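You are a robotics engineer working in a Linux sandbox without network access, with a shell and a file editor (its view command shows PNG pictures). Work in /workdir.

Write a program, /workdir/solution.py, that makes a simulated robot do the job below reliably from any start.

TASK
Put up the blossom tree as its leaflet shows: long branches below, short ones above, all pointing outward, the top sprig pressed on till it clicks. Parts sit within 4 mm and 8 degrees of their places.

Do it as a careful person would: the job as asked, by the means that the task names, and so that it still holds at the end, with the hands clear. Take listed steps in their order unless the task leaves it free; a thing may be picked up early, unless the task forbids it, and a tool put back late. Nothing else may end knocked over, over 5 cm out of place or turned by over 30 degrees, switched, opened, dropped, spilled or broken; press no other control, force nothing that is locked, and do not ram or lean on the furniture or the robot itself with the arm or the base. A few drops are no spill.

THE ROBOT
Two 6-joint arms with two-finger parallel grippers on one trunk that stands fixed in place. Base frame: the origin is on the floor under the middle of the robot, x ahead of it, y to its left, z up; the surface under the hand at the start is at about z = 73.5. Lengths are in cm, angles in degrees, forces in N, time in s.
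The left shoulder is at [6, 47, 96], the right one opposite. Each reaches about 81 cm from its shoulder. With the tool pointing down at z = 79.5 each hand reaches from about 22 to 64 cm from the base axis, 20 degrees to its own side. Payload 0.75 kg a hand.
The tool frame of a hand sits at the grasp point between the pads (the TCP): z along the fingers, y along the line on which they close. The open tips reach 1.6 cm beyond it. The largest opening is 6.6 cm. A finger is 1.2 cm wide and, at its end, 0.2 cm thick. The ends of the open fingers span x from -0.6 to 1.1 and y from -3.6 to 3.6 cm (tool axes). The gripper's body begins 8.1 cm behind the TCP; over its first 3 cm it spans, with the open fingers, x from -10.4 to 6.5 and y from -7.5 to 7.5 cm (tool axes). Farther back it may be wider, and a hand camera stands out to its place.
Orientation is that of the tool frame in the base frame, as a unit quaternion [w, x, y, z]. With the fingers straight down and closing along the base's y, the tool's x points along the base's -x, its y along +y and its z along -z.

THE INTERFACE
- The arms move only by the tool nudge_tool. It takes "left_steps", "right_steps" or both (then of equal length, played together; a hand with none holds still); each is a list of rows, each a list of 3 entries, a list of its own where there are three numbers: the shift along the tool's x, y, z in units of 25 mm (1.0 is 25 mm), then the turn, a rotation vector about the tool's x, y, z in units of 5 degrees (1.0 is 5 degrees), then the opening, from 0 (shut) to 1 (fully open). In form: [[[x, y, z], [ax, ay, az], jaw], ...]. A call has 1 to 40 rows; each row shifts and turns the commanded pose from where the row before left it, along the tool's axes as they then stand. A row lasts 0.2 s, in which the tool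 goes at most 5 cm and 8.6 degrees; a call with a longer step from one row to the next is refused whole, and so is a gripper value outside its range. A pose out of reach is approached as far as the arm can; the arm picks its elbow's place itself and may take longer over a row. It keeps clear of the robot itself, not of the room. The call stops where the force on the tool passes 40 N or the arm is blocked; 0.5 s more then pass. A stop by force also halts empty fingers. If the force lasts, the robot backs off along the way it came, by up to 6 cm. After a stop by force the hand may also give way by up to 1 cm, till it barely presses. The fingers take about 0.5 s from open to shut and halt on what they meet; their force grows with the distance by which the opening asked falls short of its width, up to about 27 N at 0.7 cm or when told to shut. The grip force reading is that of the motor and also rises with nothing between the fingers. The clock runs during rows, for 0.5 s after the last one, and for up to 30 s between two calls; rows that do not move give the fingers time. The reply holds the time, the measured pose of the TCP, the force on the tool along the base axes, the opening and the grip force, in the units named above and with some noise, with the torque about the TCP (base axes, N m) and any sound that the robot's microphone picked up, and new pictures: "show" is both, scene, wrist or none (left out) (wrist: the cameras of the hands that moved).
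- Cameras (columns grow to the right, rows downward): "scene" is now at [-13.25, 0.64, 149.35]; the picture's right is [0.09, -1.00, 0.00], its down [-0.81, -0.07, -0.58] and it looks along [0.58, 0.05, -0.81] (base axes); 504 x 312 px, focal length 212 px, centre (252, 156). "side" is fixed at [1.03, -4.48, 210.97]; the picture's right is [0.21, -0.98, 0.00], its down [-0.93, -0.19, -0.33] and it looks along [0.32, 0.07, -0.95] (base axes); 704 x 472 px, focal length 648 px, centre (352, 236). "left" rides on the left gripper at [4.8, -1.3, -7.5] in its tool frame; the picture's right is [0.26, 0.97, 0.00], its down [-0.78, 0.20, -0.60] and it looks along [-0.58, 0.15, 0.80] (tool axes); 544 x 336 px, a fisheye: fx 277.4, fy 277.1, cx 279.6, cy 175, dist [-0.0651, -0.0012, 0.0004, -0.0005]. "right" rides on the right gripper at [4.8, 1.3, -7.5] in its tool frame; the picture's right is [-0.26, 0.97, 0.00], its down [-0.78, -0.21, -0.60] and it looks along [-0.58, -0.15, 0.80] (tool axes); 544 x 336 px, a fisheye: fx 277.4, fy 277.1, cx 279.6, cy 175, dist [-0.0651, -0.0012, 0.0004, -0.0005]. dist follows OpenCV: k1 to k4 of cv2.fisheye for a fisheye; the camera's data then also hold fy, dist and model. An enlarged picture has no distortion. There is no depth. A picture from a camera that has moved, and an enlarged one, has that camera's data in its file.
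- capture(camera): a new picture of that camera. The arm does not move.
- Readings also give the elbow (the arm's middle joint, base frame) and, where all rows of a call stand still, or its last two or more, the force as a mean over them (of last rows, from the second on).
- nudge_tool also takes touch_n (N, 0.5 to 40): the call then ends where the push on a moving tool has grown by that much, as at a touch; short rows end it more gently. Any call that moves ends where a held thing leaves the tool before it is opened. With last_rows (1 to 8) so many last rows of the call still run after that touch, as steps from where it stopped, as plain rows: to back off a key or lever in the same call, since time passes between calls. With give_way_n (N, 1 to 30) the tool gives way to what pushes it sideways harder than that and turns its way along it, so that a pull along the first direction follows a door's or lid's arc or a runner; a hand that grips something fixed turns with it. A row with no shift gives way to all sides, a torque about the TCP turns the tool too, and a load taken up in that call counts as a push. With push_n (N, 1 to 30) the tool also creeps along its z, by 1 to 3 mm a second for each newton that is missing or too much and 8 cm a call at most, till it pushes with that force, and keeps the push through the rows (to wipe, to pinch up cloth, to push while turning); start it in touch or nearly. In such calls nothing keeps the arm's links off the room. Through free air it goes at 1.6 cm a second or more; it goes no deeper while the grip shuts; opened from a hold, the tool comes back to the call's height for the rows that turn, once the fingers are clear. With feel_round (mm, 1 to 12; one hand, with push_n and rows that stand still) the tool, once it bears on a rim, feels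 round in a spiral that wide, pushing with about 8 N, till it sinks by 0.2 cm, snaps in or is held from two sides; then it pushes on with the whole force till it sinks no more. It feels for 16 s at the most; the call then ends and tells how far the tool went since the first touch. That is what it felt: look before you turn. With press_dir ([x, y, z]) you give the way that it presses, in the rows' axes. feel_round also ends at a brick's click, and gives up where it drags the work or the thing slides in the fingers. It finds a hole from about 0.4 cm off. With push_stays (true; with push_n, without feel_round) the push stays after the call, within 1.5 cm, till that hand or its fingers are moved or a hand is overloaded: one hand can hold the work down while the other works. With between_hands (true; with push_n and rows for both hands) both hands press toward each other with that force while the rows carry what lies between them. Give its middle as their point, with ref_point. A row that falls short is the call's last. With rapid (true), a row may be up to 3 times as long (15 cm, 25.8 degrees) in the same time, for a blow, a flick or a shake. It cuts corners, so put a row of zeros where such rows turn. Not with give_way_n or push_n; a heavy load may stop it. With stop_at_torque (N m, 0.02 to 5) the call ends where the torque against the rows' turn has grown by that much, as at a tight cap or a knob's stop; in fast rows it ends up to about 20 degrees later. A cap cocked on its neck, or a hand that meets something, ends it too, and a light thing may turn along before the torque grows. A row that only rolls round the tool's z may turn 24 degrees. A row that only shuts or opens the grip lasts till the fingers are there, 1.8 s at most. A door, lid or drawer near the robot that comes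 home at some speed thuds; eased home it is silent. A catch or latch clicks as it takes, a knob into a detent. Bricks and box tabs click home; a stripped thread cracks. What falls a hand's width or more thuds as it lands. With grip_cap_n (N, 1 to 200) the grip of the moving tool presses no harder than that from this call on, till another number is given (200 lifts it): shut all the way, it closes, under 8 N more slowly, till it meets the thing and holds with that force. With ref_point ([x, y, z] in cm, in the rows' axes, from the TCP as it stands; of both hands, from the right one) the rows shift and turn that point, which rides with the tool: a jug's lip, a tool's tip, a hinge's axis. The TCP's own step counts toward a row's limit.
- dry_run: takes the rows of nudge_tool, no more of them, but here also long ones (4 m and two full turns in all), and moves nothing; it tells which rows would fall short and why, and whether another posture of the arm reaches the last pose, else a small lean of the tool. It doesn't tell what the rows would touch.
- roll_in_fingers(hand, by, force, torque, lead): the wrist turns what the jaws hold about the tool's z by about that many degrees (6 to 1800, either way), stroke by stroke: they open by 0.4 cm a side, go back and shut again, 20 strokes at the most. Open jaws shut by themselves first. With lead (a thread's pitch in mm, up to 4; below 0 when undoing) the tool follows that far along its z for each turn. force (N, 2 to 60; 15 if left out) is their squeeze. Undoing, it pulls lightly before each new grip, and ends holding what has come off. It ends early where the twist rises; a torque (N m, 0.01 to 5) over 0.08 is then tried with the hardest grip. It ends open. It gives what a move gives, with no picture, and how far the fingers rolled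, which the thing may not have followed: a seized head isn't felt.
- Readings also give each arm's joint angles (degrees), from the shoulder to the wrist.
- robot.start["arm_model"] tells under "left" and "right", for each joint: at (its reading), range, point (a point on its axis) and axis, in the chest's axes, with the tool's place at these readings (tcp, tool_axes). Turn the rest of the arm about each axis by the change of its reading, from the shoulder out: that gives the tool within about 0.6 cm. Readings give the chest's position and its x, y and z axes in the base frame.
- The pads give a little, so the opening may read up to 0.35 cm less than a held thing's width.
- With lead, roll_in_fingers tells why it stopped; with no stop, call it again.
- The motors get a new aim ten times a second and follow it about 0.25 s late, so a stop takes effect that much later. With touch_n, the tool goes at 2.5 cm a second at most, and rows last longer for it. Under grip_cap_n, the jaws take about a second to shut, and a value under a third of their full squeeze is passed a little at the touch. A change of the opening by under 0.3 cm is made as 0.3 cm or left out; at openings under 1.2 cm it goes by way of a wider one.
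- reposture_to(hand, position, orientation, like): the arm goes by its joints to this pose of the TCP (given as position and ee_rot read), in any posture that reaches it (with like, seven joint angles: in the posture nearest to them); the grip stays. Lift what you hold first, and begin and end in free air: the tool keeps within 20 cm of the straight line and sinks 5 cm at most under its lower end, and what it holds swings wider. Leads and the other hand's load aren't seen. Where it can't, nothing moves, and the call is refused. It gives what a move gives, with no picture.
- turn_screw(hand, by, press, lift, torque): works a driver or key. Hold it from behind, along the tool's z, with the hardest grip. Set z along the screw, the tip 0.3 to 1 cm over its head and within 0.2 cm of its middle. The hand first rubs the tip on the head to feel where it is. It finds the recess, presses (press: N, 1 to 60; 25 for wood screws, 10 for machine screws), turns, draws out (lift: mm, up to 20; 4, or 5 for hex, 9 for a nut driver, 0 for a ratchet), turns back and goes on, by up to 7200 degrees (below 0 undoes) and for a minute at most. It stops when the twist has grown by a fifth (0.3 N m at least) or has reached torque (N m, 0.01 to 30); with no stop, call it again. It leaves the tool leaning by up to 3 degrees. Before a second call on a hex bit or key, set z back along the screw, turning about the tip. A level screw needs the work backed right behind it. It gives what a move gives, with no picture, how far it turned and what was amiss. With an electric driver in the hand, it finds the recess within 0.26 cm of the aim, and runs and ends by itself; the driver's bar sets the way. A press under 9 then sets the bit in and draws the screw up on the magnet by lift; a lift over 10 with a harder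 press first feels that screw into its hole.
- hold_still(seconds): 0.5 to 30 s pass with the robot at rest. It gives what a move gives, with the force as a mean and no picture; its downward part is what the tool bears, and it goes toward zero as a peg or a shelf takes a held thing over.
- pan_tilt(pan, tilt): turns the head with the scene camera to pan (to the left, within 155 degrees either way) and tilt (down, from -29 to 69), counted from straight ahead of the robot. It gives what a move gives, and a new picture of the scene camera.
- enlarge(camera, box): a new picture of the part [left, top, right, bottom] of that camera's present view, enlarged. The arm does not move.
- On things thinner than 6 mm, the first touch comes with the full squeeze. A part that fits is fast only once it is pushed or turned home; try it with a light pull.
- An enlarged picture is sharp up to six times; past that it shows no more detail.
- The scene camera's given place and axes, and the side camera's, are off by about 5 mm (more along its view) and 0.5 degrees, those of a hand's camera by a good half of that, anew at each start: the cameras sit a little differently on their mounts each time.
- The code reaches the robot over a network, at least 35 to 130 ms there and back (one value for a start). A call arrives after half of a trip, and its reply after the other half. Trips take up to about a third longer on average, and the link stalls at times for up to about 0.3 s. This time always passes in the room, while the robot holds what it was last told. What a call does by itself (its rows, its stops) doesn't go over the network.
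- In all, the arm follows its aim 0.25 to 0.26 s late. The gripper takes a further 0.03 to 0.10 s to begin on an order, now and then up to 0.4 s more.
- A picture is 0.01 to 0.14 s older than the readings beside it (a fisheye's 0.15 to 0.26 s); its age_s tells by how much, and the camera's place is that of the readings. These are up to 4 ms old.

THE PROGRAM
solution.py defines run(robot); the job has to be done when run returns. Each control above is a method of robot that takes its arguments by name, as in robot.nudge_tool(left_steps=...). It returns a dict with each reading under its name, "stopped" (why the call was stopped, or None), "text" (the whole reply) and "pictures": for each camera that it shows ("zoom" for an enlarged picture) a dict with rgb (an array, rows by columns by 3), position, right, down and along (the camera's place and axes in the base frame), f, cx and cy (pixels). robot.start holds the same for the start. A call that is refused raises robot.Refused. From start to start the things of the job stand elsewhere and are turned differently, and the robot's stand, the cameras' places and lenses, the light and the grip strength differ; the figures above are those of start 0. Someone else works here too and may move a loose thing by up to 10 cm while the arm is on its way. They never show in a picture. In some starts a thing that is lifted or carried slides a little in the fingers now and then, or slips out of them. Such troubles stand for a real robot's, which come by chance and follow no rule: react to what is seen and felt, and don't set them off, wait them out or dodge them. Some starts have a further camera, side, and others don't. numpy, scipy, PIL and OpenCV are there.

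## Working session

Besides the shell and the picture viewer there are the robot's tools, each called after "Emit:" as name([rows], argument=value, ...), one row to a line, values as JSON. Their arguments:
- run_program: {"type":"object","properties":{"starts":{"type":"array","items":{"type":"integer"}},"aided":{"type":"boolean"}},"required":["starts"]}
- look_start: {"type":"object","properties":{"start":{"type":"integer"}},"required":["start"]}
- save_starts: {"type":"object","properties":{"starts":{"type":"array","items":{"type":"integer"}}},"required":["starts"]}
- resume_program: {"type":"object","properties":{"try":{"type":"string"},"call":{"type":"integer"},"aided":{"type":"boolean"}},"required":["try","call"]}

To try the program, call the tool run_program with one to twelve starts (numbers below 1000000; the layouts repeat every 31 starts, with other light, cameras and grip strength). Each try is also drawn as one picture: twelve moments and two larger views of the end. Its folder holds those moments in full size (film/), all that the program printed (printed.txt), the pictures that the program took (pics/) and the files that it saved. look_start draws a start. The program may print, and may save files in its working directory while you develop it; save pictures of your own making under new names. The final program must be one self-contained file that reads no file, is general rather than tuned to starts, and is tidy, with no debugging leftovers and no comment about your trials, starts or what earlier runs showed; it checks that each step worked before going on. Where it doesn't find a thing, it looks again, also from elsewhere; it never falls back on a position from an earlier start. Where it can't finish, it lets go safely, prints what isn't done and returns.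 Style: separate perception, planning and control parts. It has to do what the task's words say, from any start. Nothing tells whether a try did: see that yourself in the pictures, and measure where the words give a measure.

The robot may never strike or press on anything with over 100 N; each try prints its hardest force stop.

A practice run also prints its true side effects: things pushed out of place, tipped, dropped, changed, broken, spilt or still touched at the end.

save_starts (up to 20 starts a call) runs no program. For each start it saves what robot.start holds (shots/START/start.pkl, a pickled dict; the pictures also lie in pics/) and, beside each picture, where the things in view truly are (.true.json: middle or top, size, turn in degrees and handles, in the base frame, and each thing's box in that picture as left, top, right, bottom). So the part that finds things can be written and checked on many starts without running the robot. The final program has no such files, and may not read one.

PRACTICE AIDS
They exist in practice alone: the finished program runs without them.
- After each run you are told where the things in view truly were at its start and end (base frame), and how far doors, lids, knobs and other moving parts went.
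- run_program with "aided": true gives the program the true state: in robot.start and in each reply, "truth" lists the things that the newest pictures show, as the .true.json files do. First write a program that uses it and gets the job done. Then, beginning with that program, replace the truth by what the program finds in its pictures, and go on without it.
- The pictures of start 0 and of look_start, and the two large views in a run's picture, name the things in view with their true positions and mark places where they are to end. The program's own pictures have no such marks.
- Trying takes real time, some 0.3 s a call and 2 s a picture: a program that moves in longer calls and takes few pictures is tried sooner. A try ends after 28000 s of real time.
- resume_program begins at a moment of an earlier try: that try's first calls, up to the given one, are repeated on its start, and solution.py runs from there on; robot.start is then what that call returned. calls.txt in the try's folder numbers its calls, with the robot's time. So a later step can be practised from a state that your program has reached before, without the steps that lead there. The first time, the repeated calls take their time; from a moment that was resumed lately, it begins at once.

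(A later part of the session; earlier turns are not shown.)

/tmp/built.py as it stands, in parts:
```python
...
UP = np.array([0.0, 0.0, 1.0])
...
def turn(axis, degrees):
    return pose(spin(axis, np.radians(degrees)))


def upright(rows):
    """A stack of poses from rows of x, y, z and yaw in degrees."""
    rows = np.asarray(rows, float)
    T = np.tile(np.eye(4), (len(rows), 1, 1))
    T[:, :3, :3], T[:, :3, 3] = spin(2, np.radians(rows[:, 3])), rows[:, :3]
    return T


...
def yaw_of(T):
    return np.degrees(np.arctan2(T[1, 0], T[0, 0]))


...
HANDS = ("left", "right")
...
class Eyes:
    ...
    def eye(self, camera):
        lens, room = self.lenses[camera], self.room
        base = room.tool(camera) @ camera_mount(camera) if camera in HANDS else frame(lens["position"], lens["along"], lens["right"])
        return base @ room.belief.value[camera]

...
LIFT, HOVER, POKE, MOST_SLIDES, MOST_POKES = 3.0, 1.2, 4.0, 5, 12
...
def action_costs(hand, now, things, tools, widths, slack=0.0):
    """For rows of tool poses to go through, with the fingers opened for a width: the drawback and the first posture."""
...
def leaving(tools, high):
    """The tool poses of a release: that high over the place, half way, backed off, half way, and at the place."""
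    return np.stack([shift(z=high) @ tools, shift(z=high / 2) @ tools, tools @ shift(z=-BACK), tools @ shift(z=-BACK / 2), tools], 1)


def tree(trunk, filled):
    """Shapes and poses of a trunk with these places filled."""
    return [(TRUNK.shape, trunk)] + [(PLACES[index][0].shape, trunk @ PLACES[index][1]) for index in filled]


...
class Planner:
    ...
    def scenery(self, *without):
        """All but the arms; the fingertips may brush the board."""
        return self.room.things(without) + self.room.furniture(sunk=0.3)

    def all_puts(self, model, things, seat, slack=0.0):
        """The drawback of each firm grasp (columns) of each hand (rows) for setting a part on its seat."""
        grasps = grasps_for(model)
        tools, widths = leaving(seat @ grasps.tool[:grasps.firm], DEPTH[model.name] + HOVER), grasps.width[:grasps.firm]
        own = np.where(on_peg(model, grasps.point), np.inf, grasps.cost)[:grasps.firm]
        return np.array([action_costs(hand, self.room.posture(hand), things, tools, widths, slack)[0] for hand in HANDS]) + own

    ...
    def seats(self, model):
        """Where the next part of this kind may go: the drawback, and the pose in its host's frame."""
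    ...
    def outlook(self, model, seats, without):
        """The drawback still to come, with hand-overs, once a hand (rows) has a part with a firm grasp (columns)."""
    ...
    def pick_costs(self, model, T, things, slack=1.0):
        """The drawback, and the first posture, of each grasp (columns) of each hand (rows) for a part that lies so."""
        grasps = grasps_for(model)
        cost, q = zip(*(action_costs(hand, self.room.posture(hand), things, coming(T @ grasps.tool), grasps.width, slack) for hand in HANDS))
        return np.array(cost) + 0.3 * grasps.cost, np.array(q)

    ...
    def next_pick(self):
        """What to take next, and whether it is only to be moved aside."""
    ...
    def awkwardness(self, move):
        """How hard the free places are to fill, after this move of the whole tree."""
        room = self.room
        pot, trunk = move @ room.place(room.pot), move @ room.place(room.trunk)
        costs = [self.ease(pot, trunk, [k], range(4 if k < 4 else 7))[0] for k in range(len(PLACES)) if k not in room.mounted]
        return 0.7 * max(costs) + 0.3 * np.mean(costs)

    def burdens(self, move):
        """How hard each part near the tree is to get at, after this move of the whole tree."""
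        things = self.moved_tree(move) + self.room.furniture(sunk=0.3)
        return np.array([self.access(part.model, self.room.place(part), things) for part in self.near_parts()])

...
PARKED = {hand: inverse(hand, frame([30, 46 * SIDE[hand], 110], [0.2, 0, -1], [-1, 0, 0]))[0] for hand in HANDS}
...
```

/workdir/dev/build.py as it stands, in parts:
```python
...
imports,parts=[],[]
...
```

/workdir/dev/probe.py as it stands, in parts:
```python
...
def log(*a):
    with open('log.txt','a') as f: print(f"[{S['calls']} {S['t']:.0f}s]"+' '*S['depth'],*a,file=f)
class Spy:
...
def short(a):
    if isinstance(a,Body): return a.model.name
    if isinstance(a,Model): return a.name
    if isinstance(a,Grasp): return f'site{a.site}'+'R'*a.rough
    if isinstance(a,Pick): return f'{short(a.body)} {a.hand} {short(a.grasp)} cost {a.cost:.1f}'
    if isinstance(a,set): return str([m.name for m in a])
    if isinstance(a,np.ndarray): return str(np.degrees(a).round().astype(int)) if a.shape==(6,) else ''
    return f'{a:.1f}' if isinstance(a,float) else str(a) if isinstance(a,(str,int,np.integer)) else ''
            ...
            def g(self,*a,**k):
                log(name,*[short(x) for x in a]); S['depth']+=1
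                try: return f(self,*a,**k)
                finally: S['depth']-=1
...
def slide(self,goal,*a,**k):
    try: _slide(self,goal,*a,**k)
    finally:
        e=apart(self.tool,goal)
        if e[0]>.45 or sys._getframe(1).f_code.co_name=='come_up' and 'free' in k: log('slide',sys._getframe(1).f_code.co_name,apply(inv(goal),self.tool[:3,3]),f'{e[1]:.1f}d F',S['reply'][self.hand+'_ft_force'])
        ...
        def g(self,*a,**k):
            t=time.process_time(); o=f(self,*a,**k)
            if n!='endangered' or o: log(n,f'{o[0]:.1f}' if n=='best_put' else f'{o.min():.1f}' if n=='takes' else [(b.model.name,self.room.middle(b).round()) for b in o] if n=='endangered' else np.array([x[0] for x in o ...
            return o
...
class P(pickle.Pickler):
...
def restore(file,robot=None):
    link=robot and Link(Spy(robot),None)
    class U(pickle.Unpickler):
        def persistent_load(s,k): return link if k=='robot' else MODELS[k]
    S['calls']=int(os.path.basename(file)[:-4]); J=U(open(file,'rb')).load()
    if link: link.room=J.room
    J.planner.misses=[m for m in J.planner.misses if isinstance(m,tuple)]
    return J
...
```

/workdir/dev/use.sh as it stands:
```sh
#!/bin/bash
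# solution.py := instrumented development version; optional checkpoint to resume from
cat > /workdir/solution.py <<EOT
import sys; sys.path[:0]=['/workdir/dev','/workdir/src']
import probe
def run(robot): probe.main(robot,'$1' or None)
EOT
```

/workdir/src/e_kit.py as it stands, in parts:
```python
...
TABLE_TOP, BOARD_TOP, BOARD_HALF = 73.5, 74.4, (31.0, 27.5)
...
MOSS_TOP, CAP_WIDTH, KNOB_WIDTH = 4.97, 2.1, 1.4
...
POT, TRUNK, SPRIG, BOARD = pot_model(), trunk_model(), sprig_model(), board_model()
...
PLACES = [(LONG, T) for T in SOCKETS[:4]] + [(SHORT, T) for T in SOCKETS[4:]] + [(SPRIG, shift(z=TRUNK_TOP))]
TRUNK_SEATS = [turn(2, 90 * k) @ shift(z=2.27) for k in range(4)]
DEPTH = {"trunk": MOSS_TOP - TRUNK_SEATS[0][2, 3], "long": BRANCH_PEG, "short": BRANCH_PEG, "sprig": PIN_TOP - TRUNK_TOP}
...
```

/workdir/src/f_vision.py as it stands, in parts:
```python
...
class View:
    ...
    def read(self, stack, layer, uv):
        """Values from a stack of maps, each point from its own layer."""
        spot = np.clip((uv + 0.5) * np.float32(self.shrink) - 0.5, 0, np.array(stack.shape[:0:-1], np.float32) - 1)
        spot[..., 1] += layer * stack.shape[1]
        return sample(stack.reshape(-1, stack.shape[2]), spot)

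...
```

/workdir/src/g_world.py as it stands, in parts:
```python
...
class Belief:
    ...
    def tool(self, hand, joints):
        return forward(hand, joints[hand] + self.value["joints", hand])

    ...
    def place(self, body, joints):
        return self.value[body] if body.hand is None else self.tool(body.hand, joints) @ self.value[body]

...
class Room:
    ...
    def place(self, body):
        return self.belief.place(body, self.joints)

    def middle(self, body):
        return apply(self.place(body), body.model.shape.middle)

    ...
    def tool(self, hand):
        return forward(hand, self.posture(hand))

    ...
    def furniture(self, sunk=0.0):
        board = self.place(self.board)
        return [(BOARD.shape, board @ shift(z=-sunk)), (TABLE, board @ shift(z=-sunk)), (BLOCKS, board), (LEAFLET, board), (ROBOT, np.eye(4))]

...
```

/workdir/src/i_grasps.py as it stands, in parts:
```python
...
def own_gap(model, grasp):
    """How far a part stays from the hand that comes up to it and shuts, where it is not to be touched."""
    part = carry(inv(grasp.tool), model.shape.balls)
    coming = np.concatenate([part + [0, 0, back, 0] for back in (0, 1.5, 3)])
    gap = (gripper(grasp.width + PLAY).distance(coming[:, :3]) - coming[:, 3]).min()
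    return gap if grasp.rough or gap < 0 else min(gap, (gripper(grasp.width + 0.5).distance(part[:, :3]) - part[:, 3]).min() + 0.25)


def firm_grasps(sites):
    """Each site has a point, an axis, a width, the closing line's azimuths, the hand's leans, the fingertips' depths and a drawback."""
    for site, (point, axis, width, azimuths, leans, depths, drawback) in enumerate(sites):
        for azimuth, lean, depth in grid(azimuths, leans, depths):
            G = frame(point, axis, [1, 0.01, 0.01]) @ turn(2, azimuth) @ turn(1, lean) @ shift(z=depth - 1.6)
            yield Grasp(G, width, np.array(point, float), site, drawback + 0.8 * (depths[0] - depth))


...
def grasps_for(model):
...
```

Emit:
run_program(starts=[20,21,22,23,24,25,26,27,28,29,30])

```text
start 20: the program ran to its end; ended at 1107 s after 591 calls; force stops 0; side effects: none; picture: runs/040_start20/film.png
truly, at the start (base frame, cm): blue glazed pot middle [49.2, 0.1, 77.1], turned -93.0 degrees; tree trunk middle [31.7, 1.0, 82.9], turned -93.0 degrees; long branch middle [30.7, 21.0, 78.8], turned 87.0 degrees; long branch middle [39.9, 20.5, 78.8], turned 87.0 degrees; long branch middle [49.1, 20.0, 78.8], turned 87.0 degrees; long branch middle [62.9, 30.8, 75.1], turned -48.0 degrees; short branch middle [36.4, -23.0, 76.4], turned 174.0 degrees; short branch middle [37.9, -7.9, 76.4], turned 176.0 degrees; short branch middle [49.7, -20.3, 76.4], turned -87.0 degrees; top sprig middle [59.9, -8.5, 75.5], turned -52.0 degrees; blossom tree work board middle [55.2, -0.2, 75.4], turned -93.0 degrees; blossom tree leaflet middle [75.0, -1.3, 87.7], turned -93.0 degrees
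truly, at the end (base frame, cm): blue glazed pot middle [49.2, 0.1, 77.1], turned -93.0 degrees; tree trunk middle [49.2, 0.1, 85.0], turned 177.0 degrees; long branch middle [56.9, 7.1, 87.4], turned 42.0 degrees; long branch middle [41.5, -7.0, 87.2], turned -138.0 degrees; long branch middle [42.2, 7.8, 86.6], turned 132.0 degrees; long branch middle [56.3, -7.6, 86.4], turned -48.0 degrees; short branch middle [43.3, 0.6, 91.5], turned 177.0 degrees; short branch middle [50.8, -5.7, 92.3], turned -73.0 degrees; short branch middle [51.7, 5.5, 91.9], turned 67.0 degrees; top sprig middle [49.3, 0.3, 95.8], turned 76.0 degrees
The tree stands, and the sprig has clicked on.

start 21: the program ran to its end; ended at 850 s after 517 calls; force stops 0; side effects: none; picture: runs/040_start21/film.png
truly, at the start (base frame, cm): blue glazed pot middle [50.7, -6.3, 77.1], turned 26.0 degrees; tree trunk middle [33.6, 1.7, 82.7], turned 164.0 degrees; long branch middle [30.5, 16.6, 78.8], turned 90.0 degrees; long branch middle [39.7, 16.5, 78.8], turned 90.0 degrees; long branch middle [48.9, 16.5, 78.8], turned 90.0 degrees; long branch middle [62.0, 12.9, 75.9], turned 102.0 degrees; short branch middle [36.3, -14.7, 76.4], turned 47.0 degrees; short branch middle [21.5, -35.0, 75.1], turned -129.0 degrees; short branch middle [39.4, -24.0, 76.4], turned -153.0 degrees; top sprig middle [55.3, -22.4, 75.5], turned 89.0 degrees; blossom tree work board middle [55.9, -3.5, 75.4], turned -90.0 degrees
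truly, at the end (base frame, cm): blue glazed pot middle [50.7, -6.3, 77.1], turned 26.0 degrees; tree trunk middle [50.7, -6.3, 85.0], turned 27.0 degrees; long branch middle [47.6, -16.2, 87.4], turned -108.0 degrees; long branch middle [40.7, -3.1, 86.4], turned 162.0 degrees; long branch middle [60.6, -9.4, 86.6], turned -18.0 degrees; long branch middle [53.8, 3.7, 87.2], turned 72.0 degrees; short branch middle [46.4, -2.1, 92.3], turned 137.0 degrees; short branch middle [51.2, -12.2, 91.9], turned -83.0 degrees; short branch middle [56.1, -3.7, 91.5], turned 27.0 degrees; top sprig middle [50.6, -6.0, 95.8], turned 108.0 degrees
Setback: the trunk is not where it was.
The tree stands, and the sprig has clicked on.

start 22: the program ran to its end; ended at 3094 s after 1623 calls; force stops 0; side effects: none; picture: runs/040_start22/film.png
truly, at the start (base frame, cm): blue glazed pot middle [48.0, 3.1, 77.1], turned 58.0 degrees; tree trunk middle [31.5, 17.0, 78.8], turned 2.0 degrees; long branch middle [33.3, 27.6, 75.4], turned 124.0 degrees; long branch middle [40.4, 21.4, 78.8], turned 92.0 degrees; long branch middle [49.6, 21.7, 78.8], turned 92.0 degrees; long branch middle [60.3, 29.6, 75.3], turned 80.0 degrees; short branch middle [60.0, -15.2, 76.4], turned 161.0 degrees; short branch middle [26.1, -8.1, 75.3], turned -172.0 degrees; short branch middle [41.0, -10.8, 75.8], turned 42.0 degrees; top sprig middle [51.2, -25.2, 75.5], turned -48.0 degrees; blossom tree work board middle [57.4, 2.0, 75.4], turned -88.0 degrees
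truly, at the end (base frame, cm): blue glazed pot middle [48.0, 3.1, 77.1], turned 58.0 degrees; tree trunk middle [48.0, 3.1, 85.0], turned 148.0 degrees; long branch middle [58.1, 5.5, 87.4], turned 13.0 degrees; long branch middle [50.4, -7.0, 86.4], turned -77.0 degrees; long branch middle [45.6, 13.3, 86.6], turned 103.0 degrees; long branch middle [37.8, 0.8, 87.2], turned -167.0 degrees; short branch middle [46.6, -2.7, 92.3], turned -102.0 degrees; short branch middle [52.8, 6.6, 91.9], turned 38.0 degrees; short branch middle [43.0, 6.5, 91.5], turned 148.0 degrees; top sprig middle [38.0, -22.3, 75.5], turned -42.0 degrees
Giving up: too many attempts.
Not mounted: sprig

start 23: the program ran to its end; ended at 869 s after 509 calls; force stops 0; side effects: none; picture: runs/040_start23/film.png
truly, at the start (base frame, cm): blue glazed pot middle [55.8, -1.8, 77.1], turned -63.0 degrees; tree trunk middle [40.7, -6.6, 82.9], turned -89.0 degrees; long branch middle [39.1, 6.0, 76.8], turned -75.0 degrees; long branch middle [47.4, 13.5, 78.8], turned 91.0 degrees; long branch middle [56.5, 19.1, 75.5], turned 90.0 degrees; long branch middle [60.2, -16.8, 76.0], turned 167.0 degrees; short branch middle [37.2, -20.7, 76.0], turned 30.0 degrees; short branch middle [40.0, -28.3, 76.4], turned 172.0 degrees; short branch middle [57.6, -33.3, 75.3], turned -96.0 degrees; top sprig middle [46.8, -16.8, 75.5], turned 145.0 degrees; blossom tree work board middle [64.2, -6.0, 75.4], turned -89.0 degrees
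truly, at the end (base frame, cm): blue glazed pot middle [50.3, -4.5, 77.1], turned -74.0 degrees; tree trunk middle [50.3, -4.4, 85.0], turned 16.0 degrees; long branch middle [59.5, -9.4, 86.6], turned -29.0 degrees; long branch middle [41.2, 0.5, 86.4], turned 151.0 degrees; long branch middle [55.3, 4.7, 87.2], turned 61.0 degrees; long branch middle [45.4, -13.6, 87.4], turned -119.0 degrees; short branch middle [49.7, -10.4, 91.9], turned -94.0 degrees; short branch middle [46.9, 0.5, 92.3], turned 127.0 degrees; short branch middle [56.1, -3.0, 91.5], turned 16.0 degrees; top sprig middle [50.3, -4.2, 95.8], turned 96.0 degrees
truly, parts that move: red gift box right front ear turns from 90 (shut) to 0 (open) degrees: -0 at the start, -0 to -0 on the way, -0 at the end; red gift box front wall turns from 90 (shut) to 0 (open) degrees: 0 at the start, 0 to 0 on the way, 0 at the end; red gift box left front ear turns from 90 (shut) to 0 (open) degrees: -0 at the start, -0 to -0 on the way, -0 at the end
Setback: the tree is not where it was slid to.
The tree stands, and the sprig has clicked on.

start 24: the program ran to its end; ended at 863 s after 530 calls; force stops 0; side effects: none; picture: runs/040_start24/film.png
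truly, at the start (base frame, cm): blue glazed pot middle [56.9, 6.7, 77.1], turned 85.0 degrees; tree trunk middle [35.9, -11.1, 82.7], turned -1.0 degrees; long branch middle [29.3, 20.6, 78.8], turned 92.0 degrees; long branch middle [38.5, 20.9, 78.8], turned 92.0 degrees; long branch middle [47.7, 21.2, 78.8], turned 92.0 degrees; long branch middle [56.8, 21.6, 78.8], turned 92.0 degrees; short branch middle [44.0, -17.3, 76.4], turned 170.0 degrees; short branch middle [47.1, -5.0, 76.4], turned 159.0 degrees; short branch middle [56.6, -9.6, 76.4], turned -51.0 degrees; top sprig middle [35.0, 7.7, 75.5], turned 48.0 degrees; blossom tree work board middle [55.5, 1.6, 75.4], turned -88.0 degrees
truly, at the end (base frame, cm): blue glazed pot middle [56.9, 6.7, 77.1], turned 85.0 degrees; tree trunk middle [56.9, 6.7, 85.0], turned 83.0 degrees; long branch middle [63.3, -1.5, 87.4], turned -52.0 degrees; long branch middle [65.1, 13.1, 86.6], turned 38.0 degrees; long branch middle [48.7, 0.3, 86.4], turned -142.0 degrees; long branch middle [50.5, 14.9, 87.2], turned 128.0 degrees; short branch middle [62.1, 3.8, 91.9], turned -27.0 degrees; short branch middle [51.0, 5.6, 92.3], turned -167.0 degrees; short branch middle [57.9, 12.6, 91.5], turned 83.0 degrees; top sprig middle [57.2, 6.7, 95.8], turned -4.0 degrees
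The tree stands, and the sprig has clicked on.

start 25: the program ran to its end; ended at 879 s after 528 calls; force stops 0; side effects: none; picture: runs/040_start25/film.png
truly, at the start (base frame, cm): blue glazed pot middle [51.4, 4.6, 77.1], turned 170.0 degrees; tree trunk middle [36.2, 8.1, 82.7], turned -65.0 degrees; long branch middle [31.5, 27.0, 75.5], turned 87.0 degrees; long branch middle [41.7, 22.2, 78.8], turned 89.0 degrees; long branch middle [50.8, 21.9, 78.8], turned 89.0 degrees; long branch middle [60.0, 21.7, 78.8], turned 89.0 degrees; short branch middle [28.4, -17.1, 76.0], turned 91.0 degrees; short branch middle [44.0, -19.9, 76.4], turned 107.0 degrees; short branch middle [51.9, -28.3, 75.9], turned -93.0 degrees; top sprig middle [42.1, -7.9, 75.5], turned -159.0 degrees; blossom tree work board middle [57.5, 1.9, 75.4], turned -91.0 degrees
truly, at the end (base frame, cm): blue glazed pot middle [51.4, 4.6, 77.1], turned 170.0 degrees; tree trunk middle [51.4, 4.6, 85.0], turned 171.0 degrees; long branch middle [59.8, 10.8, 87.4], turned 36.0 degrees; long branch middle [57.7, -3.8, 86.4], turned -54.0 degrees; long branch middle [45.2, 13.0, 86.6], turned 126.0 degrees; long branch middle [43.1, -1.6, 87.2], turned -144.0 degrees; short branch middle [45.6, 5.7, 91.5], turned 171.0 degrees; short branch middle [54.5, 9.7, 91.9], turned 61.0 degrees; short branch middle [52.4, -1.3, 92.3], turned -79.0 degrees; top sprig middle [51.5, 4.9, 95.8], turned 70.0 degrees
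The tree stands, and the sprig has clicked on.

start 26: the program ran to its end; ended at 773 s after 466 calls; force stops 0; side effects: none; picture: runs/040_start26/film.png
truly, at the start (base frame, cm): blue glazed pot middle [48.8, -5.7, 77.1], turned 41.0 degrees; tree trunk middle [32.0, -6.3, 82.7], turned -4.0 degrees; long branch middle [30.7, 30.0, 75.3], turned -128.0 degrees; long branch middle [34.2, 7.5, 77.2], turned 151.0 degrees; long branch middle [50.1, 18.7, 78.8], turned 91.0 degrees; long branch middle [60.5, 26.4, 75.4], turned 81.0 degrees; short branch middle [28.2, -28.9, 75.5], turned 97.0 degrees; short branch middle [39.0, -33.8, 75.5], turned 70.0 degrees; short branch middle [49.9, -30.1, 75.5], turned 127.0 degrees; top sprig middle [57.1, -20.5, 75.5], turned 145.0 degrees; blossom tree work board middle [57.6, -1.0, 75.4], turned -89.0 degrees
truly, at the end (base frame, cm): blue glazed pot middle [48.8, -5.7, 77.1], turned 41.0 degrees; tree trunk middle [48.8, -5.7, 85.0], turned -140.0 degrees; long branch middle [38.4, -4.9, 86.6], turned 175.0 degrees; long branch middle [48.0, -16.1, 87.2], turned -95.0 degrees; long branch middle [49.6, 4.7, 87.4], turned 85.0 degrees; long branch middle [59.2, -6.5, 86.4], turned -5.0 degrees; short branch middle [47.0, 0.0, 91.9], turned 110.0 degrees; short branch middle [44.1, -9.4, 91.5], turned -140.0 degrees; short branch middle [53.9, -8.9, 92.3], turned -30.0 degrees; top sprig middle [48.9, -5.5, 95.8], turned 69.0 degrees
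The tree stands, and the sprig has clicked on.

start 27: the program ran to its end; ended at 831 s after 498 calls; force stops 0; side effects: none; picture: runs/040_start27/film.png
truly, at the start (base frame, cm): blue glazed pot middle [53.0, -3.4, 77.1], turned 23.0 degrees; tree trunk middle [33.8, -15.5, 78.7], turned -87.0 degrees; long branch middle [37.0, 16.1, 77.1], turned 105.0 degrees; long branch middle [42.6, 19.8, 78.8], turned 92.0 degrees; long branch middle [52.9, 14.3, 77.2], turned 128.0 degrees; long branch middle [59.0, 15.9, 77.1], turned -104.0 degrees; short branch middle [39.2, -21.7, 76.0], turned -12.0 degrees; short branch middle [47.3, -21.1, 76.4], turned 110.0 degrees; short branch middle [62.2, -29.9, 75.5], turned 4.0 degrees; top sprig middle [64.2, -18.4, 75.5], turned 141.0 degrees; blossom tree work board middle [59.5, 0.4, 75.4], turned -88.0 degrees
truly, at the end (base frame, cm): blue glazed pot middle [53.0, -3.4, 77.1], turned 23.0 degrees; tree trunk middle [53.0, -3.4, 85.0], turned -157.0 degrees; long branch middle [49.1, -13.1, 87.2], turned -112.0 degrees; long branch middle [43.4, 0.5, 86.6], turned 158.0 degrees; long branch middle [56.9, 6.3, 87.4], turned 68.0 degrees; long branch middle [62.7, -7.3, 86.4], turned -22.0 degrees; short branch middle [52.9, 2.5, 91.9], turned 93.0 degrees; short branch middle [56.9, -7.9, 92.3], turned -47.0 degrees; short branch middle [47.5, -5.5, 91.5], turned -157.0 degrees; top sprig middle [52.9, -3.2, 95.8], turned 122.0 degrees
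truly, parts that move: red gift box right front ear turns from 90 (shut) to 0 (open) degrees: -0 at the start, -0 to -0 on the way, -0 at the end; red gift box front wall turns from 90 (shut) to 0 (open) degrees: 0 at the start, 0 to 0 on the way, 0 at the end; red gift box left front ear turns from 90 (shut) to 0 (open) degrees: -0 at the start, -0 to -0 on the way, -0 at the end
Setback: the long has moved.
The tree stands, and the sprig has clicked on.

start 28: the program ran to its end; ended at 898 s after 523 calls; force stops 0; side effects: none; picture: runs/040_start28/film.png
truly, at the start (base frame, cm): blue glazed pot middle [46.6, -6.5, 77.1], turned -124.0 degrees; tree trunk middle [36.3, -35.6, 81.8], turned -85.0 degrees; long branch middle [26.0, 10.4, 76.5], turned -112.0 degrees; long branch middle [24.3, -6.2, 76.6], turned -132.0 degrees; long branch middle [50.7, 12.6, 78.8], turned 90.0 degrees; long branch middle [59.9, 12.6, 78.8], turned 90.0 degrees; short branch middle [55.6, -21.4, 76.4], turned -72.0 degrees; short branch middle [40.7, -27.9, 76.0], turned 144.0 degrees; short branch middle [49.4, -25.8, 78.7], turned -90.0 degrees; top sprig middle [58.1, -31.3, 75.5], turned 178.0 degrees; blossom tree work board middle [57.7, -7.3, 75.4], turned -90.0 degrees
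truly, at the end (base frame, cm): blue glazed pot middle [46.5, -6.4, 77.1], turned -124.0 degrees; tree trunk middle [46.5, -6.4, 85.0], turned -34.0 degrees; long branch middle [36.3, -8.5, 87.4], turned -169.0 degrees; long branch middle [48.6, -16.6, 86.6], turned -79.0 degrees; long branch middle [44.5, 3.8, 86.4], turned 101.0 degrees; long branch middle [56.8, -4.3, 87.2], turned 11.0 degrees; short branch middle [41.6, -9.7, 91.9], turned -144.0 degrees; short branch middle [51.4, -9.9, 91.5], turned -34.0 degrees; short branch middle [48.2, -0.7, 92.3], turned 76.0 degrees; top sprig middle [46.6, -6.1, 95.8], turned 78.0 degrees
The tree stands, and the sprig has clicked on.

start 29: the program ran to its end; ended at 1253 s after 738 calls; force stops 0; side effects: none; picture: runs/040_start29/film.png
truly, at the start (base frame, cm): blue glazed pot middle [53.5, -3.1, 77.1], turned -124.0 degrees; tree trunk middle [36.6, -5.5, 82.9], turned -89.0 degrees; long branch middle [35.5, 19.2, 75.5], turned 111.0 degrees; long branch middle [43.6, 14.5, 78.8], turned 91.0 degrees; long branch middle [52.8, 14.6, 78.8], turned 91.0 degrees; long branch middle [62.0, 14.7, 78.8], turned 91.0 degrees; short branch middle [31.5, -25.8, 76.3], turned -154.0 degrees; short branch middle [39.2, -16.3, 75.8], turned -173.0 degrees; short branch middle [54.9, -17.5, 76.4], turned 146.0 degrees; top sprig middle [64.8, -18.4, 75.5], turned -106.0 degrees; blossom tree work board middle [60.1, -5.2, 75.4], turned -89.0 degrees
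truly, at the end (base frame, cm): blue glazed pot middle [50.3, -5.3, 77.1], turned -128.0 degrees; tree trunk middle [50.3, -5.3, 85.0], turned 143.0 degrees; long branch middle [39.9, -6.7, 87.2], turned -172.0 degrees; long branch middle [60.6, -3.9, 87.4], turned 8.0 degrees; long branch middle [48.9, 5.0, 86.6], turned 98.0 degrees; long branch middle [51.7, -15.6, 86.4], turned -82.0 degrees; short branch middle [55.4, -2.3, 91.9], turned 33.0 degrees; short branch middle [45.7, -1.5, 91.5], turned 143.0 degrees; short branch middle [48.2, -10.9, 92.3], turned -107.0 degrees; top sprig middle [50.4, -5.1, 95.8], turned 57.0 degrees
truly, parts that move: red gift box front wall turns from 90 (shut) to 0 (open) degrees: 0 at the start, 0 to 0 on the way, 0 at the end; red gift box right front ear turns from 90 (shut) to 0 (open) degrees: -0 at the start, -0 to -0 on the way, -0 at the end; red gift box left front ear turns from 90 (shut) to 0 (open) degrees: -0 at the start, -0 to -0 on the way, -0 at the end
Setback: the fingers missed the long.
The tree stands, and the sprig has clicked on.

start 30: the program ran to its end; ended at 949 s after 531 calls; force stops 0; side effects: none; picture: runs/040_start30/film.png
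truly, at the start (base frame, cm): blue glazed pot middle [59.7, -11.5, 77.1], turned 164.0 degrees; tree trunk middle [43.6, -1.3, 82.7], turned -30.0 degrees; long branch middle [34.0, 13.9, 78.8], turned 90.0 degrees; long branch middle [43.2, 13.9, 78.8], turned 90.0 degrees; long branch middle [57.1, 6.5, 77.1], turned -71.0 degrees; long branch middle [58.3, 27.1, 75.1], turned 147.0 degrees; short branch middle [30.4, -6.7, 75.9], turned 129.0 degrees; short branch middle [34.0, -34.5, 75.8], turned -158.0 degrees; short branch middle [56.2, -38.5, 75.5], turned -27.0 degrees; top sprig middle [38.4, -15.7, 75.5], turned -141.0 degrees; blossom tree work board middle [59.5, -6.0, 75.4], turned -90.0 degrees
truly, at the end (base frame, cm): blue glazed pot middle [53.8, -10.7, 77.1], turned -166.0 degrees; tree trunk middle [53.8, -10.7, 85.0], turned 15.0 degrees; long branch middle [44.8, -5.5, 86.4], turned 150.0 degrees; long branch middle [59.0, -1.6, 87.2], turned 60.0 degrees; long branch middle [62.9, -15.9, 86.6], turned -30.0 degrees; long branch middle [48.6, -19.7, 87.4], turned -120.0 degrees; short branch middle [53.1, -16.6, 91.9], turned -95.0 degrees; short branch middle [59.7, -9.4, 91.5], turned 15.0 degrees; short branch middle [50.6, -5.7, 92.3], turned 125.0 degrees; top sprig middle [53.6, -10.5, 95.8], turned 133.0 degrees
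truly, parts that move: red gift box right front ear turns from 90 (shut) to 0 (open) degrees: -0 at the start, -0 to -0 on the way, -0 at the end; red gift box front wall turns from 90 (shut) to 0 (open) degrees: 0 at the start, 0 to 0 on the way, 0 at the end; red gift box left front ear turns from 90 (shut) to 0 (open) degrees: -0 at the start, -0 to -0 on the way, -0 at the end
Setback: the long has moved.
Setback: the short has moved.
The tree stands, and the sprig has clicked on.
```

View /workdir/runs/040_start22/film.png

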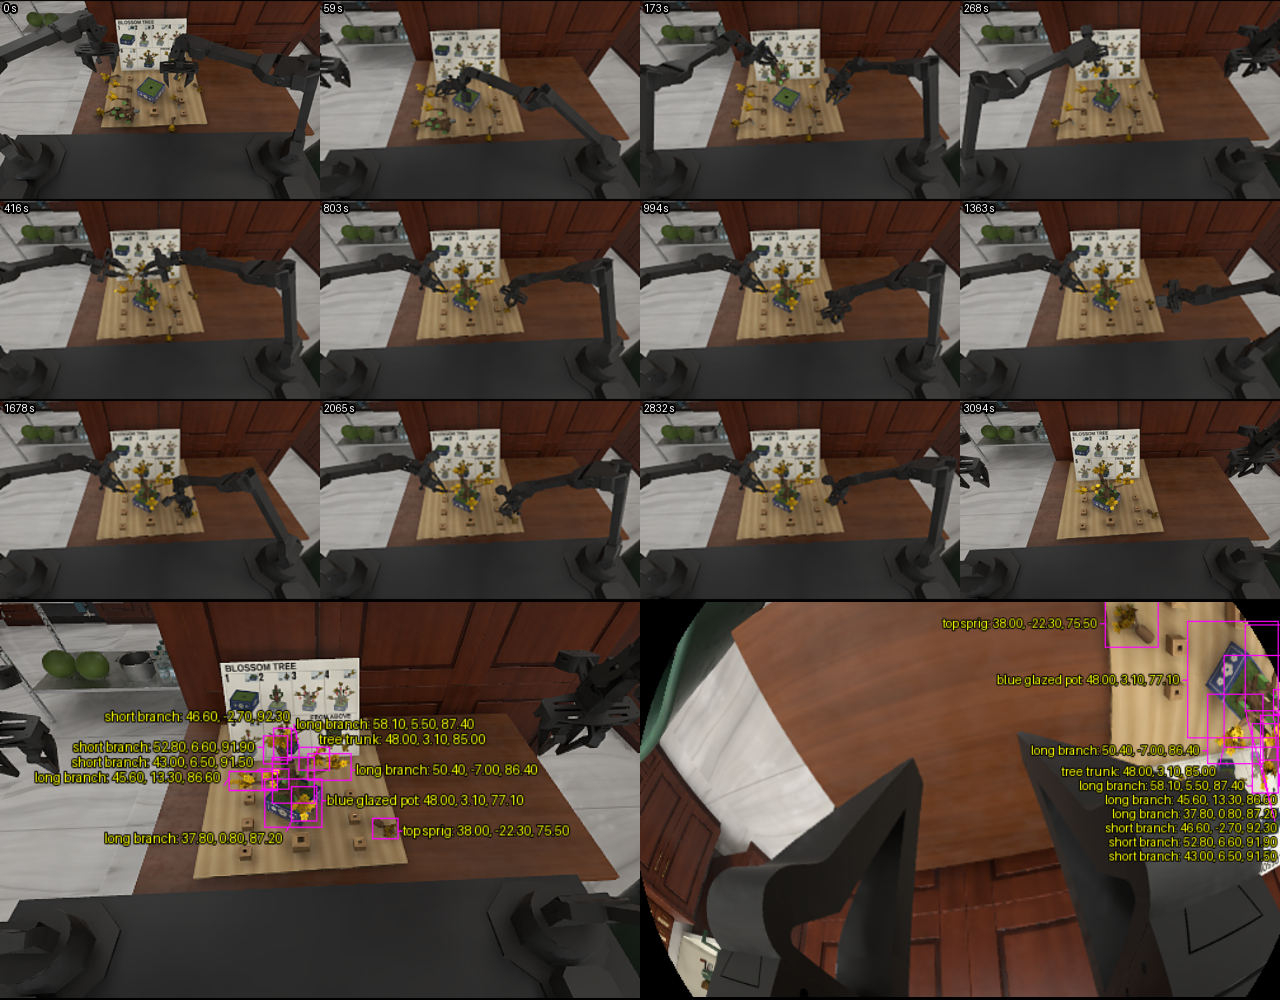

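```bash
cd /workdir; ls runs/040_start22; ls runs/040_start22/pics | wc -l; sed -n '1,3p;700,740p' runs/040_start22/calls.txt | cut -c1-140
```

```text
calls.txt
film
film.png
pics
printed.txt
solution.py
1286
1 0.8 s reposture_to
2 3.6 s nudge_tool
3 4.4 s reposture_to
700 1230.6 s enlarge
701 1240.9 s nudge_tool
702 1241.0 s enlarge
703 1241.1 s enlarge
704 1243.0 s nudge_tool
705 1244.4 s nudge_tool
706 1246.2 s nudge_tool
707 1247.8 s nudge_tool
708 1247.9 s enlarge
709 1250.5 s nudge_tool
710 1250.6 s enlarge
711 1256.1 s nudge_tool
712 1256.2 s enlarge
713 1257.8 s nudge_tool
714 1259.8 s nudge_tool
715 1261.6 s nudge_tool
716 1263.4 s nudge_tool
717 1265.2 s nudge_tool
718 1268.4 s nudge_tool
719 1270.2 s nudge_tool
720 1270.3 s enlarge
721 1270.4 s enlarge
722 1276.7 s nudge_tool
723 1276.8 s enlarge
724 1276.9 s enlarge
725 1278.8 s nudge_tool
726 1280.2 s nudge_tool
727 1282.0 s nudge_tool
728 1283.7 s nudge_tool
729 1283.8 s enlarge
730 1286.6 s nudge_tool
731 1286.7 s enlarge
732 1292.7 s nudge_tool
733 1292.7 s enlarge
734 1294.4 s nudge_tool
735 1296.3 s nudge_tool
736 1298.1 s nudge_tool
737 1301.7 s nudge_tool
738 1303.5 s nudge_tool
739 1303.6 s enlarge
740 1303.7 s enlarge
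```

```bash
cd /workdir; dev/use.sh; sed -i 's/^import probe$/import probe; probe.K.MOST_STEPS=40/' solution.py; cat solution.py
```

```text
import sys; sys.path[:0]=['/workdir/dev','/workdir/src']
import probe; probe.K.MOST_STEPS=40
def run(robot): probe.main(robot,'' or None)
```

Emit:
run_program(starts=[22])

```text
start 22: the program ran to its end; ended at 790 s after 488 calls; force stops 0; side effects: none; picture: runs/041_start22/film.png
truly, at the start (base frame, cm): blue glazed pot middle [48.0, 3.1, 77.1], turned 58.0 degrees; tree trunk middle [31.5, 17.0, 78.8], turned 2.0 degrees; long branch middle [33.3, 27.6, 75.4], turned 124.0 degrees; long branch middle [40.4, 21.4, 78.8], turned 92.0 degrees; long branch middle [49.6, 21.7, 78.8], turned 92.0 degrees; long branch middle [60.3, 29.6, 75.3], turned 80.0 degrees; short branch middle [60.0, -15.2, 76.4], turned 161.0 degrees; short branch middle [26.1, -8.1, 75.3], turned -172.0 degrees; short branch middle [41.0, -10.8, 75.8], turned 42.0 degrees; top sprig middle [51.2, -25.2, 75.5], turned -48.0 degrees; blossom tree work board middle [57.4, 2.0, 75.4], turned -88.0 degrees
truly, at the end (base frame, cm): blue glazed pot middle [48.0, 3.1, 77.1], turned 58.0 degrees; tree trunk middle [48.0, 3.1, 85.0], turned -122.0 degrees; long branch middle [58.2, 5.4, 86.4], turned 13.0 degrees; long branch middle [45.7, 13.3, 87.4], turned 103.0 degrees; long branch middle [50.3, -7.0, 87.2], turned -77.0 degrees; long branch middle [37.8, 0.8, 86.6], turned -167.0 degrees; short branch middle [44.6, -1.8, 91.5], turned -122.0 degrees; short branch middle [53.8, 1.6, 92.3], turned -12.0 degrees; short branch middle [44.5, 8.0, 91.9], turned 128.0 degrees; top sprig middle [47.8, 3.3, 95.8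], turned 131.0 degrees
Setback: the left arm stopped: stopped in row 2 (left hand): the held thing left the tool; the commanded pose is now the measured one.
DONE
off 0.00/0.0 0.00/0.0 0.00/0.0 0.00/0.0 0.00/0.0 0.00/0.0 0.00/0.0 0.00/0.0 cpu 100 wall 973
```

```bash
cd /workdir; grep -E "step sprig" runs/041_start22/log.txt; ls runs/041_start22/ck | sort -n | tail -5 | tr '\n' ' '; cat dev/p1.py; cat > dev/q.py <<'EOF'
from p1 import *
import probe,glob,re,time
probe.log=print
n=re.findall(r'\[(\d+) \d+s\] ---- step sprig',open('runs/041_start22/log.txt').read())[0]
J=probe.restore(f'runs/041_start22/ck/{n}.pkl'); R=J.room; P=J.planner
print(R.place(R.trunk)[:3,3],yaw_of(R.place(R.trunk)),[(p.model.name,R.middle(p),p.sure) for p in R.parts])
T0=R.place(R.trunk)
for a in (0,90,180,270):
    R.belief.value[R.trunk]=T0@turn(2,a)
    print('yaw',yaw_of(R.place(R.trunk)),'awk',P.awkwardness(np.eye(4)),P.burdens(np.eye(4)))
    o=P.outlook(SPRIG,P.seats(SPRIG),[]); print('outlook',o.min(1),np.isfinite(o).sum(1))
    t=time.time(); pick,aside=P.next_pick(); print(probe.short(pick),aside,P.slide.struck,P.slide.whole[:2,3],time.time()-t)
EOF
dev/py dev/q.py
```

```text
[438 720s] ---- step sprig cpu 95
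[446 737s] ---- step sprig cpu 96
404.pkl 417.pkl 438.pkl 446.pkl 488.pkl # kinematic walk-through of the plan on the recorded starts
from vis import *
from l_plan import *
import os,pickle
def surveyed(s):
    f=f'/workdir/dev/room{s}.pkl'
    L,q=pickle.load(open(f,'rb')); R=Room(); R.joints=q; R.openings={h:6.6 for h in HANDS}
    for k,(n,T) in enumerate(L):
        b=[R.board,R.pot,R.trunk][k] if k<3 else Body({m.name:m for m in (LONG,SHORT,SPRIG)}[n]); b.sure=True
        if k>2: R.parts.append(b)
        R.belief.put(b,T,spread(.1,1))
    return R
def walk(R):
    P=Planner(R)
    for _ in range(30):
        m=R.due()
        if not m: break
        if m in R.missing() and not any(b.model is m for b in R.parts): print('  none',m.name); k=min(set(range(8))-set(R.mounted)); R.mounted[k]=PLACES[k][1]; continue
        t=time.time()
        pick,aside=P.next_pick(); b=pick.body
        if aside and b is R.trunk:
            pk,mv=pick,P.slide.leg; a=P.awkwardness(np.eye(4)); p0=R.place(R.pot)
            for b in (R.pot,R.trunk): R.belief.value[b]=mv@R.place(b)
            print(f'  slide {pk.hand} site {pk.grasp.site} {pk.cost:.1f} by',(R.place(R.pot)-p0)[:2,3],round(yaw_of(mv)),f'{a:.1f}->{P.awkwardness(np.eye(4)):.1f} {time.time()-t:.0f}s'); continue
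        if not b: print('  no pick',m.name); R.parts.remove([b for b in R.parts if b.model is m][0]); continue
        txt=f'  {b.model.name} {R.middle(b).round()[:2]} tilt {tilt_of(R.place(b)):.0f} pick {pick.hand[0]}{pick.grasp.site}{"R"*pick.grasp.rough} {pick.cost:.1f} {"aside"*aside} ({time.time()-t:.0f}s)'
        b.hand,b.grasp=pick.hand,pick.grasp; R.belief.value[b]=inv(b.grasp.tool); cost=np.inf
        for _ in range(0 if aside else 4):
            seats=P.seats(m); cost,seat,q=(np.inf,0,0) if b.grasp.rough else P.best_put(b,seats); mt=None
            if cost>HAND_OVER:
                takes=P.takes(b,P.outlook(m,seats,[b]))
                for k in np.argsort(takes)[:6]:
                    g=grasps_for(m).each[k]
                    if takes[k]+.5<min(cost,24):
                        mt=P.meeting(b,g)
                        if mt: break
                        txt+=' (no meeting)'
            if not mt: break
            b.hand,b.grasp=OTHER[b.hand],g; R.belief.value[b]=inv(g.tool); txt+=f' > {b.hand[0]}{g.site}'
        if np.isfinite(cost): T=R.place(R.host(m))@seat; txt+=f' put {cost:.1f}'
        else:
            try: q=P.resting_place(b)
            except Setback as e: print(txt,e); return
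            T=shift(z=-LIFT)@forward(b.hand,q)@R.belief.value[b]; txt+=f' lay {apply(T,b.model.shape.middle).round()} tilt {tilt_of(T):.0f}'
        b.hand=None; R.belief.value[b]=T; R.clicked=True; R.book(); txt+=f' awk {P.awkwardness(np.eye(4)):.1f}' if m is TRUNK and R.planted else ''; print(txt,f'{time.time()-t:.0f}s',flush=True)
if __name__=='__main__':
  for s in map(int,sys.argv[2:]):
    R=surveyed(s); R.belief.value[R.pot]=shift(x=-float(sys.argv[1]))@R.place(R.pot)
    print('start',s,R.middle(R.pot)[:2],[round(norm(R.place(R.pot)[:2,3]-SHOULDER[h][:2])) for h in HANDS]); walk(R)
[47.98  2.83 76.74] -122.66908554272666 [('sprig', array([ 50.72, -25.37,  75.62]), np.True_)]
yaw -122.66908554272666 awk 0.5166353474041628 []
seats [0. 0. 0. 0.]
outlook [0.64 0.52] [123  39]
seats [0. 0. 0. 0.]
sprig right site0 cost 8.2 False set() [0. 0.] 0.5691087245941162
yaw -32.66913340376696 awk 0.5103909305315397 []
seats [0. 0. 0. 0.]
outlook [0.46 0.81] [213  36]
seats [0. 0. 0. 0.]
sprig right site0 cost 24.3 False set() [0. 0.] 0.5604381561279297
yaw 57.33091445727333 awk 0.4213347366868371 []
seats [0. 0. 0. 0.]
outlook [0.67 0.38] [ 27 180]
seats [0. 0. 0. 0.]
sprig right site0 cost 2.0 False set() [0. 0.] 0.5531463623046875
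yaw 147.33086659623305 awk 0.6046149011666673 []
seats [0. 0. 0. 0.]
outlook [0.6  0.99] [39 23]
seats [0. 0. 0. 0.]
sprig right site0 cost 24.3 False set() [0. 0.] 0.5532124042510986
```

```bash
cd /workdir; cat > dev/q.py <<'EOF'
from p1 import *
import probe,glob,re,time,collections
probe.log=lambda *a:None
J=probe.restore('runs/041_start22/ck/438.pkl'); R=J.room; P=J.planner
T0=R.place(R.trunk); G=grasps_for(SPRIG); sp=R.parts[0]
z=G.tool[:,:3,2]; el=np.degrees(np.arcsin(-z[:,2])).round().astype(int); az=np.degrees(np.arctan2(-z[:,1],-z[:,0])).round().astype(int); up=np.sign(G.tool[:,2,0]).astype(int)
def show(m,name):
    print(name)
    for e in np.unique(el):
        for u in (1,-1):
            a=sorted(set(az[m&(el==e)&(up==u)].tolist()))
            if a: print('   el',e,'cam',u,a if len(a)<14 else f'{len(a)} az')
print(len(G.each)); show(np.ones(len(el),bool),'all')
print('up in sprig',R.place(sp)[2,:3])
c=P.pick_costs(SPRIG,R.place(sp),P.scenery(sp))[0]; show(np.isfinite(c[1]),'pick right')
R.belief.value[R.trunk]=T0@turn(2,270)
for slack in (0,.7,1.0):
    a=np.min([P.all_puts(SPRIG,P.scenery(),R.place(R.trunk)@s,slack) for _,s in P.seats(SPRIG)],0)
    for h in (0,1): show(np.isfinite(a[h]),f'put {HANDS[h]} slack {slack} min {a[h].min():.1f}')
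    print('total',(a+c).min())
EOF
dev/py dev/q.py
```

```text
600
all
   el -45 cam 1 24 az
   el -45 cam -1 24 az
   el -30 cam 1 24 az
   el -30 cam -1 24 az
   el -15 cam 1 24 az
   el -15 cam -1 24 az
   el 0 cam 1 24 az
   el 0 cam -1 24 az
   el 15 cam 1 24 az
   el 15 cam -1 24 az
   el 30 cam 1 24 az
   el 30 cam -1 24 az
   el 45 cam 1 [-179, -164, -14, 1, 16, 166]
   el 45 cam -1 [-179, -164, -14, 1, 16, 166]
up in sprig [ 0.19  0.98 -0.06]
pick right
   el -15 cam 1 [61, 76, 91]
   el -15 cam -1 [61, 76, 91]
   el 0 cam 1 [46, 61, 76, 91]
   el 0 cam -1 [46, 61, 76, 91, 106]
   el 15 cam 1 [61, 76, 91]
   el 15 cam -1 [61, 76, 91, 106]
   el 30 cam 1 [61, 76, 106]
   el 30 cam -1 [61, 76, 106]
put left slack 0 min 0.6
   el 30 cam 1 [-134, -14, 106]
   el 30 cam -1 [-149, -74, -29, 46, 91, 166]
   el 45 cam 1 [-179, -164, -14, 1, 16, 166]
   el 45 cam -1 [-179, -164, -14, 1, 16, 166]
put right slack 0 min 1.0
   el 45 cam 1 [-179, -164, -14, 1, 16, 166]
   el 45 cam -1 [-179, -164, -14, 1, 16, 166]
total inf
put left slack 0.7 min 0.6
   el 30 cam 1 [-164, -134, -119, -89, -44, -14, 1, 31, 76, 106, 121, 151]
   el 30 cam -1 [-149, -119, -89, -74, -29, 1, 31, 46, 91, 121, 151, 166]
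   el 45 cam 1 [-179, -164, -14, 1, 16, 166]
   el 45 cam -1 [-179, -164, -14, 1, 16, 166]
put right slack 0.7 min 1.0
   el 30 cam -1 [-89, 31, 151]
   el 45 cam 1 [-179, -164, -14, 1, 16, 166]
   el 45 cam -1 [-179, -164, -14, 1, 16, 166]
total inf
put left slack 1.0 min 0.6
   el 30 cam 1 15 az
   el 30 cam -1 18 az
   el 45 cam 1 [-179, -164, -14, 1, 16, 166]
   el 45 cam -1 [-179, -164, -14, 1, 16, 166]
put right slack 1.0 min 1.0
   el 30 cam -1 [-134, -89, -14, 31, 106, 151]
   el 45 cam 1 [-179, -164, -14, 1, 16, 166]
   el 45 cam -1 [-179, -164, -14, 1, 16, 166]
total 13.568653242972527
```

```bash
cd /workdir; cat > dev/q.py <<'EOF'
from p1 import *
import probe,glob,re,time,collections
probe.log=lambda *a:None
J=probe.restore('runs/041_start22/ck/438.pkl'); R=J.room; P=J.planner
print('own gap by lean (rows) and azimuth')
for lean in (120,125,130,135):
    for depth in (.85,.55):
        gs=list(firm_grasps([([0,0,1.45],UP,CAP_WIDTH,range(0,180,15),[lean],(depth,),0.0)]))
        z=np.array([g.tool[:3,2] for g in gs])
        print(lean,depth,' '.join(f'{np.degrees(np.arctan2(-zz[1],-zz[0])):.0f}:{own_gap(SPRIG,g):.2f}' for g,zz in zip(gs,z)), np.degrees(np.arcsin(-z[0,2])).round())
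G=grasps_for(SPRIG); z=G.tool[:,:3,2]; el=np.degrees(np.arcsin(-z[:,2])).round().astype(int)
rng=np.random.default_rng(1); rows=[]
ang=np.arange(0,360,5)
sel=np.flatnonzero((el<=30)&(el>=0)&(np.abs(np.degrees(np.arctan2(-z[:,1],-z[:,0]))-91)<2))
print(len(sel))
for i in range(80):
    pot=upright([[rng.uniform(46,57),rng.uniform(-12,8),BOARD_TOP,rng.uniform(0,360)]])[0]; tr=pot@TRUNK_SEATS[0]
    things=[(POT.shape,pot)]+R.furniture()+tree(tr,range(7))
    tools=np.array([tr@PLACES[-1][1]@turn(2,a)@G.tool[k] for a in ang for k in sel])
    r=[]
    for slack in (0,.7):
        for h in HANDS:
            c=action_costs(h,PARKED[h],things,leaving(tools,DEPTH['sprig']+HOVER),np.full(len(tools),CAP_WIDTH),slack)[0].reshape(len(ang),-1).min(1)
            r.append(np.isfinite(c).sum()*5)
    rows.append(r)
rows=np.array(rows); print('window widths: share with none',(rows==0).mean(0),'share under 24',(rows<24).mean(0),'both hands none',(rows[:,:2]==0).all(1).mean(),(rows[:,2:]==0).all(1).mean())
EOF
dev/py dev/q.py
```

```text
own gap by lean (rows) and azimuth
120 0.85 -179:0.50 -164:0.50 -149:0.38 -134:0.31 -119:0.37 -104:0.49 -89:0.50 -74:0.46 -59:0.23 -44:0.21 -29:0.36 -14:0.50 30.0
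120 0.55 -179:0.50 -164:0.50 -149:0.46 -134:0.38 -119:0.39 -104:0.50 -89:0.50 -74:0.49 -59:0.34 -44:0.29 -29:0.40 -14:0.50 30.0
125 0.85 -179:0.51 -164:0.45 -149:0.18 -134:0.06 -119:0.12 -104:0.29 -89:0.50 -74:0.17 -59:-0.03 -44:-0.04 -29:0.19 -14:0.51 35.0
125 0.55 -179:0.50 -164:0.48 -149:0.23 -134:0.15 -119:0.18 -104:0.31 -89:0.50 -74:0.26 -59:0.06 -44:0.01 -29:0.19 -14:0.50 35.0
130 0.85 -179:0.50 -164:0.35 -149:0.02 -134:-0.08 -119:-0.11 -104:0.05 -89:0.24 -74:-0.12 -59:-0.27 -44:-0.14 -29:0.07 -14:0.50 40.0
130 0.55 -179:0.50 -164:0.35 -149:0.05 -134:-0.02 -119:-0.01 -104:0.09 -89:0.30 -74:0.01 -59:-0.20 -44:-0.14 -29:0.04 -14:0.46 40.0
135 0.85 -179:0.50 -164:0.29 -149:-0.07 -134:-0.21 -119:-0.31 -104:-0.20 -89:-0.05 -74:-0.38 -59:-0.46 -44:-0.24 -29:0.03 -14:0.50 45.0
135 0.55 -179:0.50 -164:0.27 -149:-0.08 -134:-0.18 -119:-0.24 -104:-0.11 -89:0.07 -74:-0.28 -59:-0.43 -44:-0.27 -29:-0.04 -14:0.43 45.0
12Traceback (most recent call last):
  File "/workdir/dev/q.py", line 23, in <module>
    c=action_costs(h,PARKED[h],things,leaving(tools,DEPTH['sprig']+HOVER),np.full(len(tools),CAP_WIDTH),slack)[0].reshape(len(ang),-1).min(1)
                     ^^^^^^
NameError: name 'PARKED' is not defined
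```

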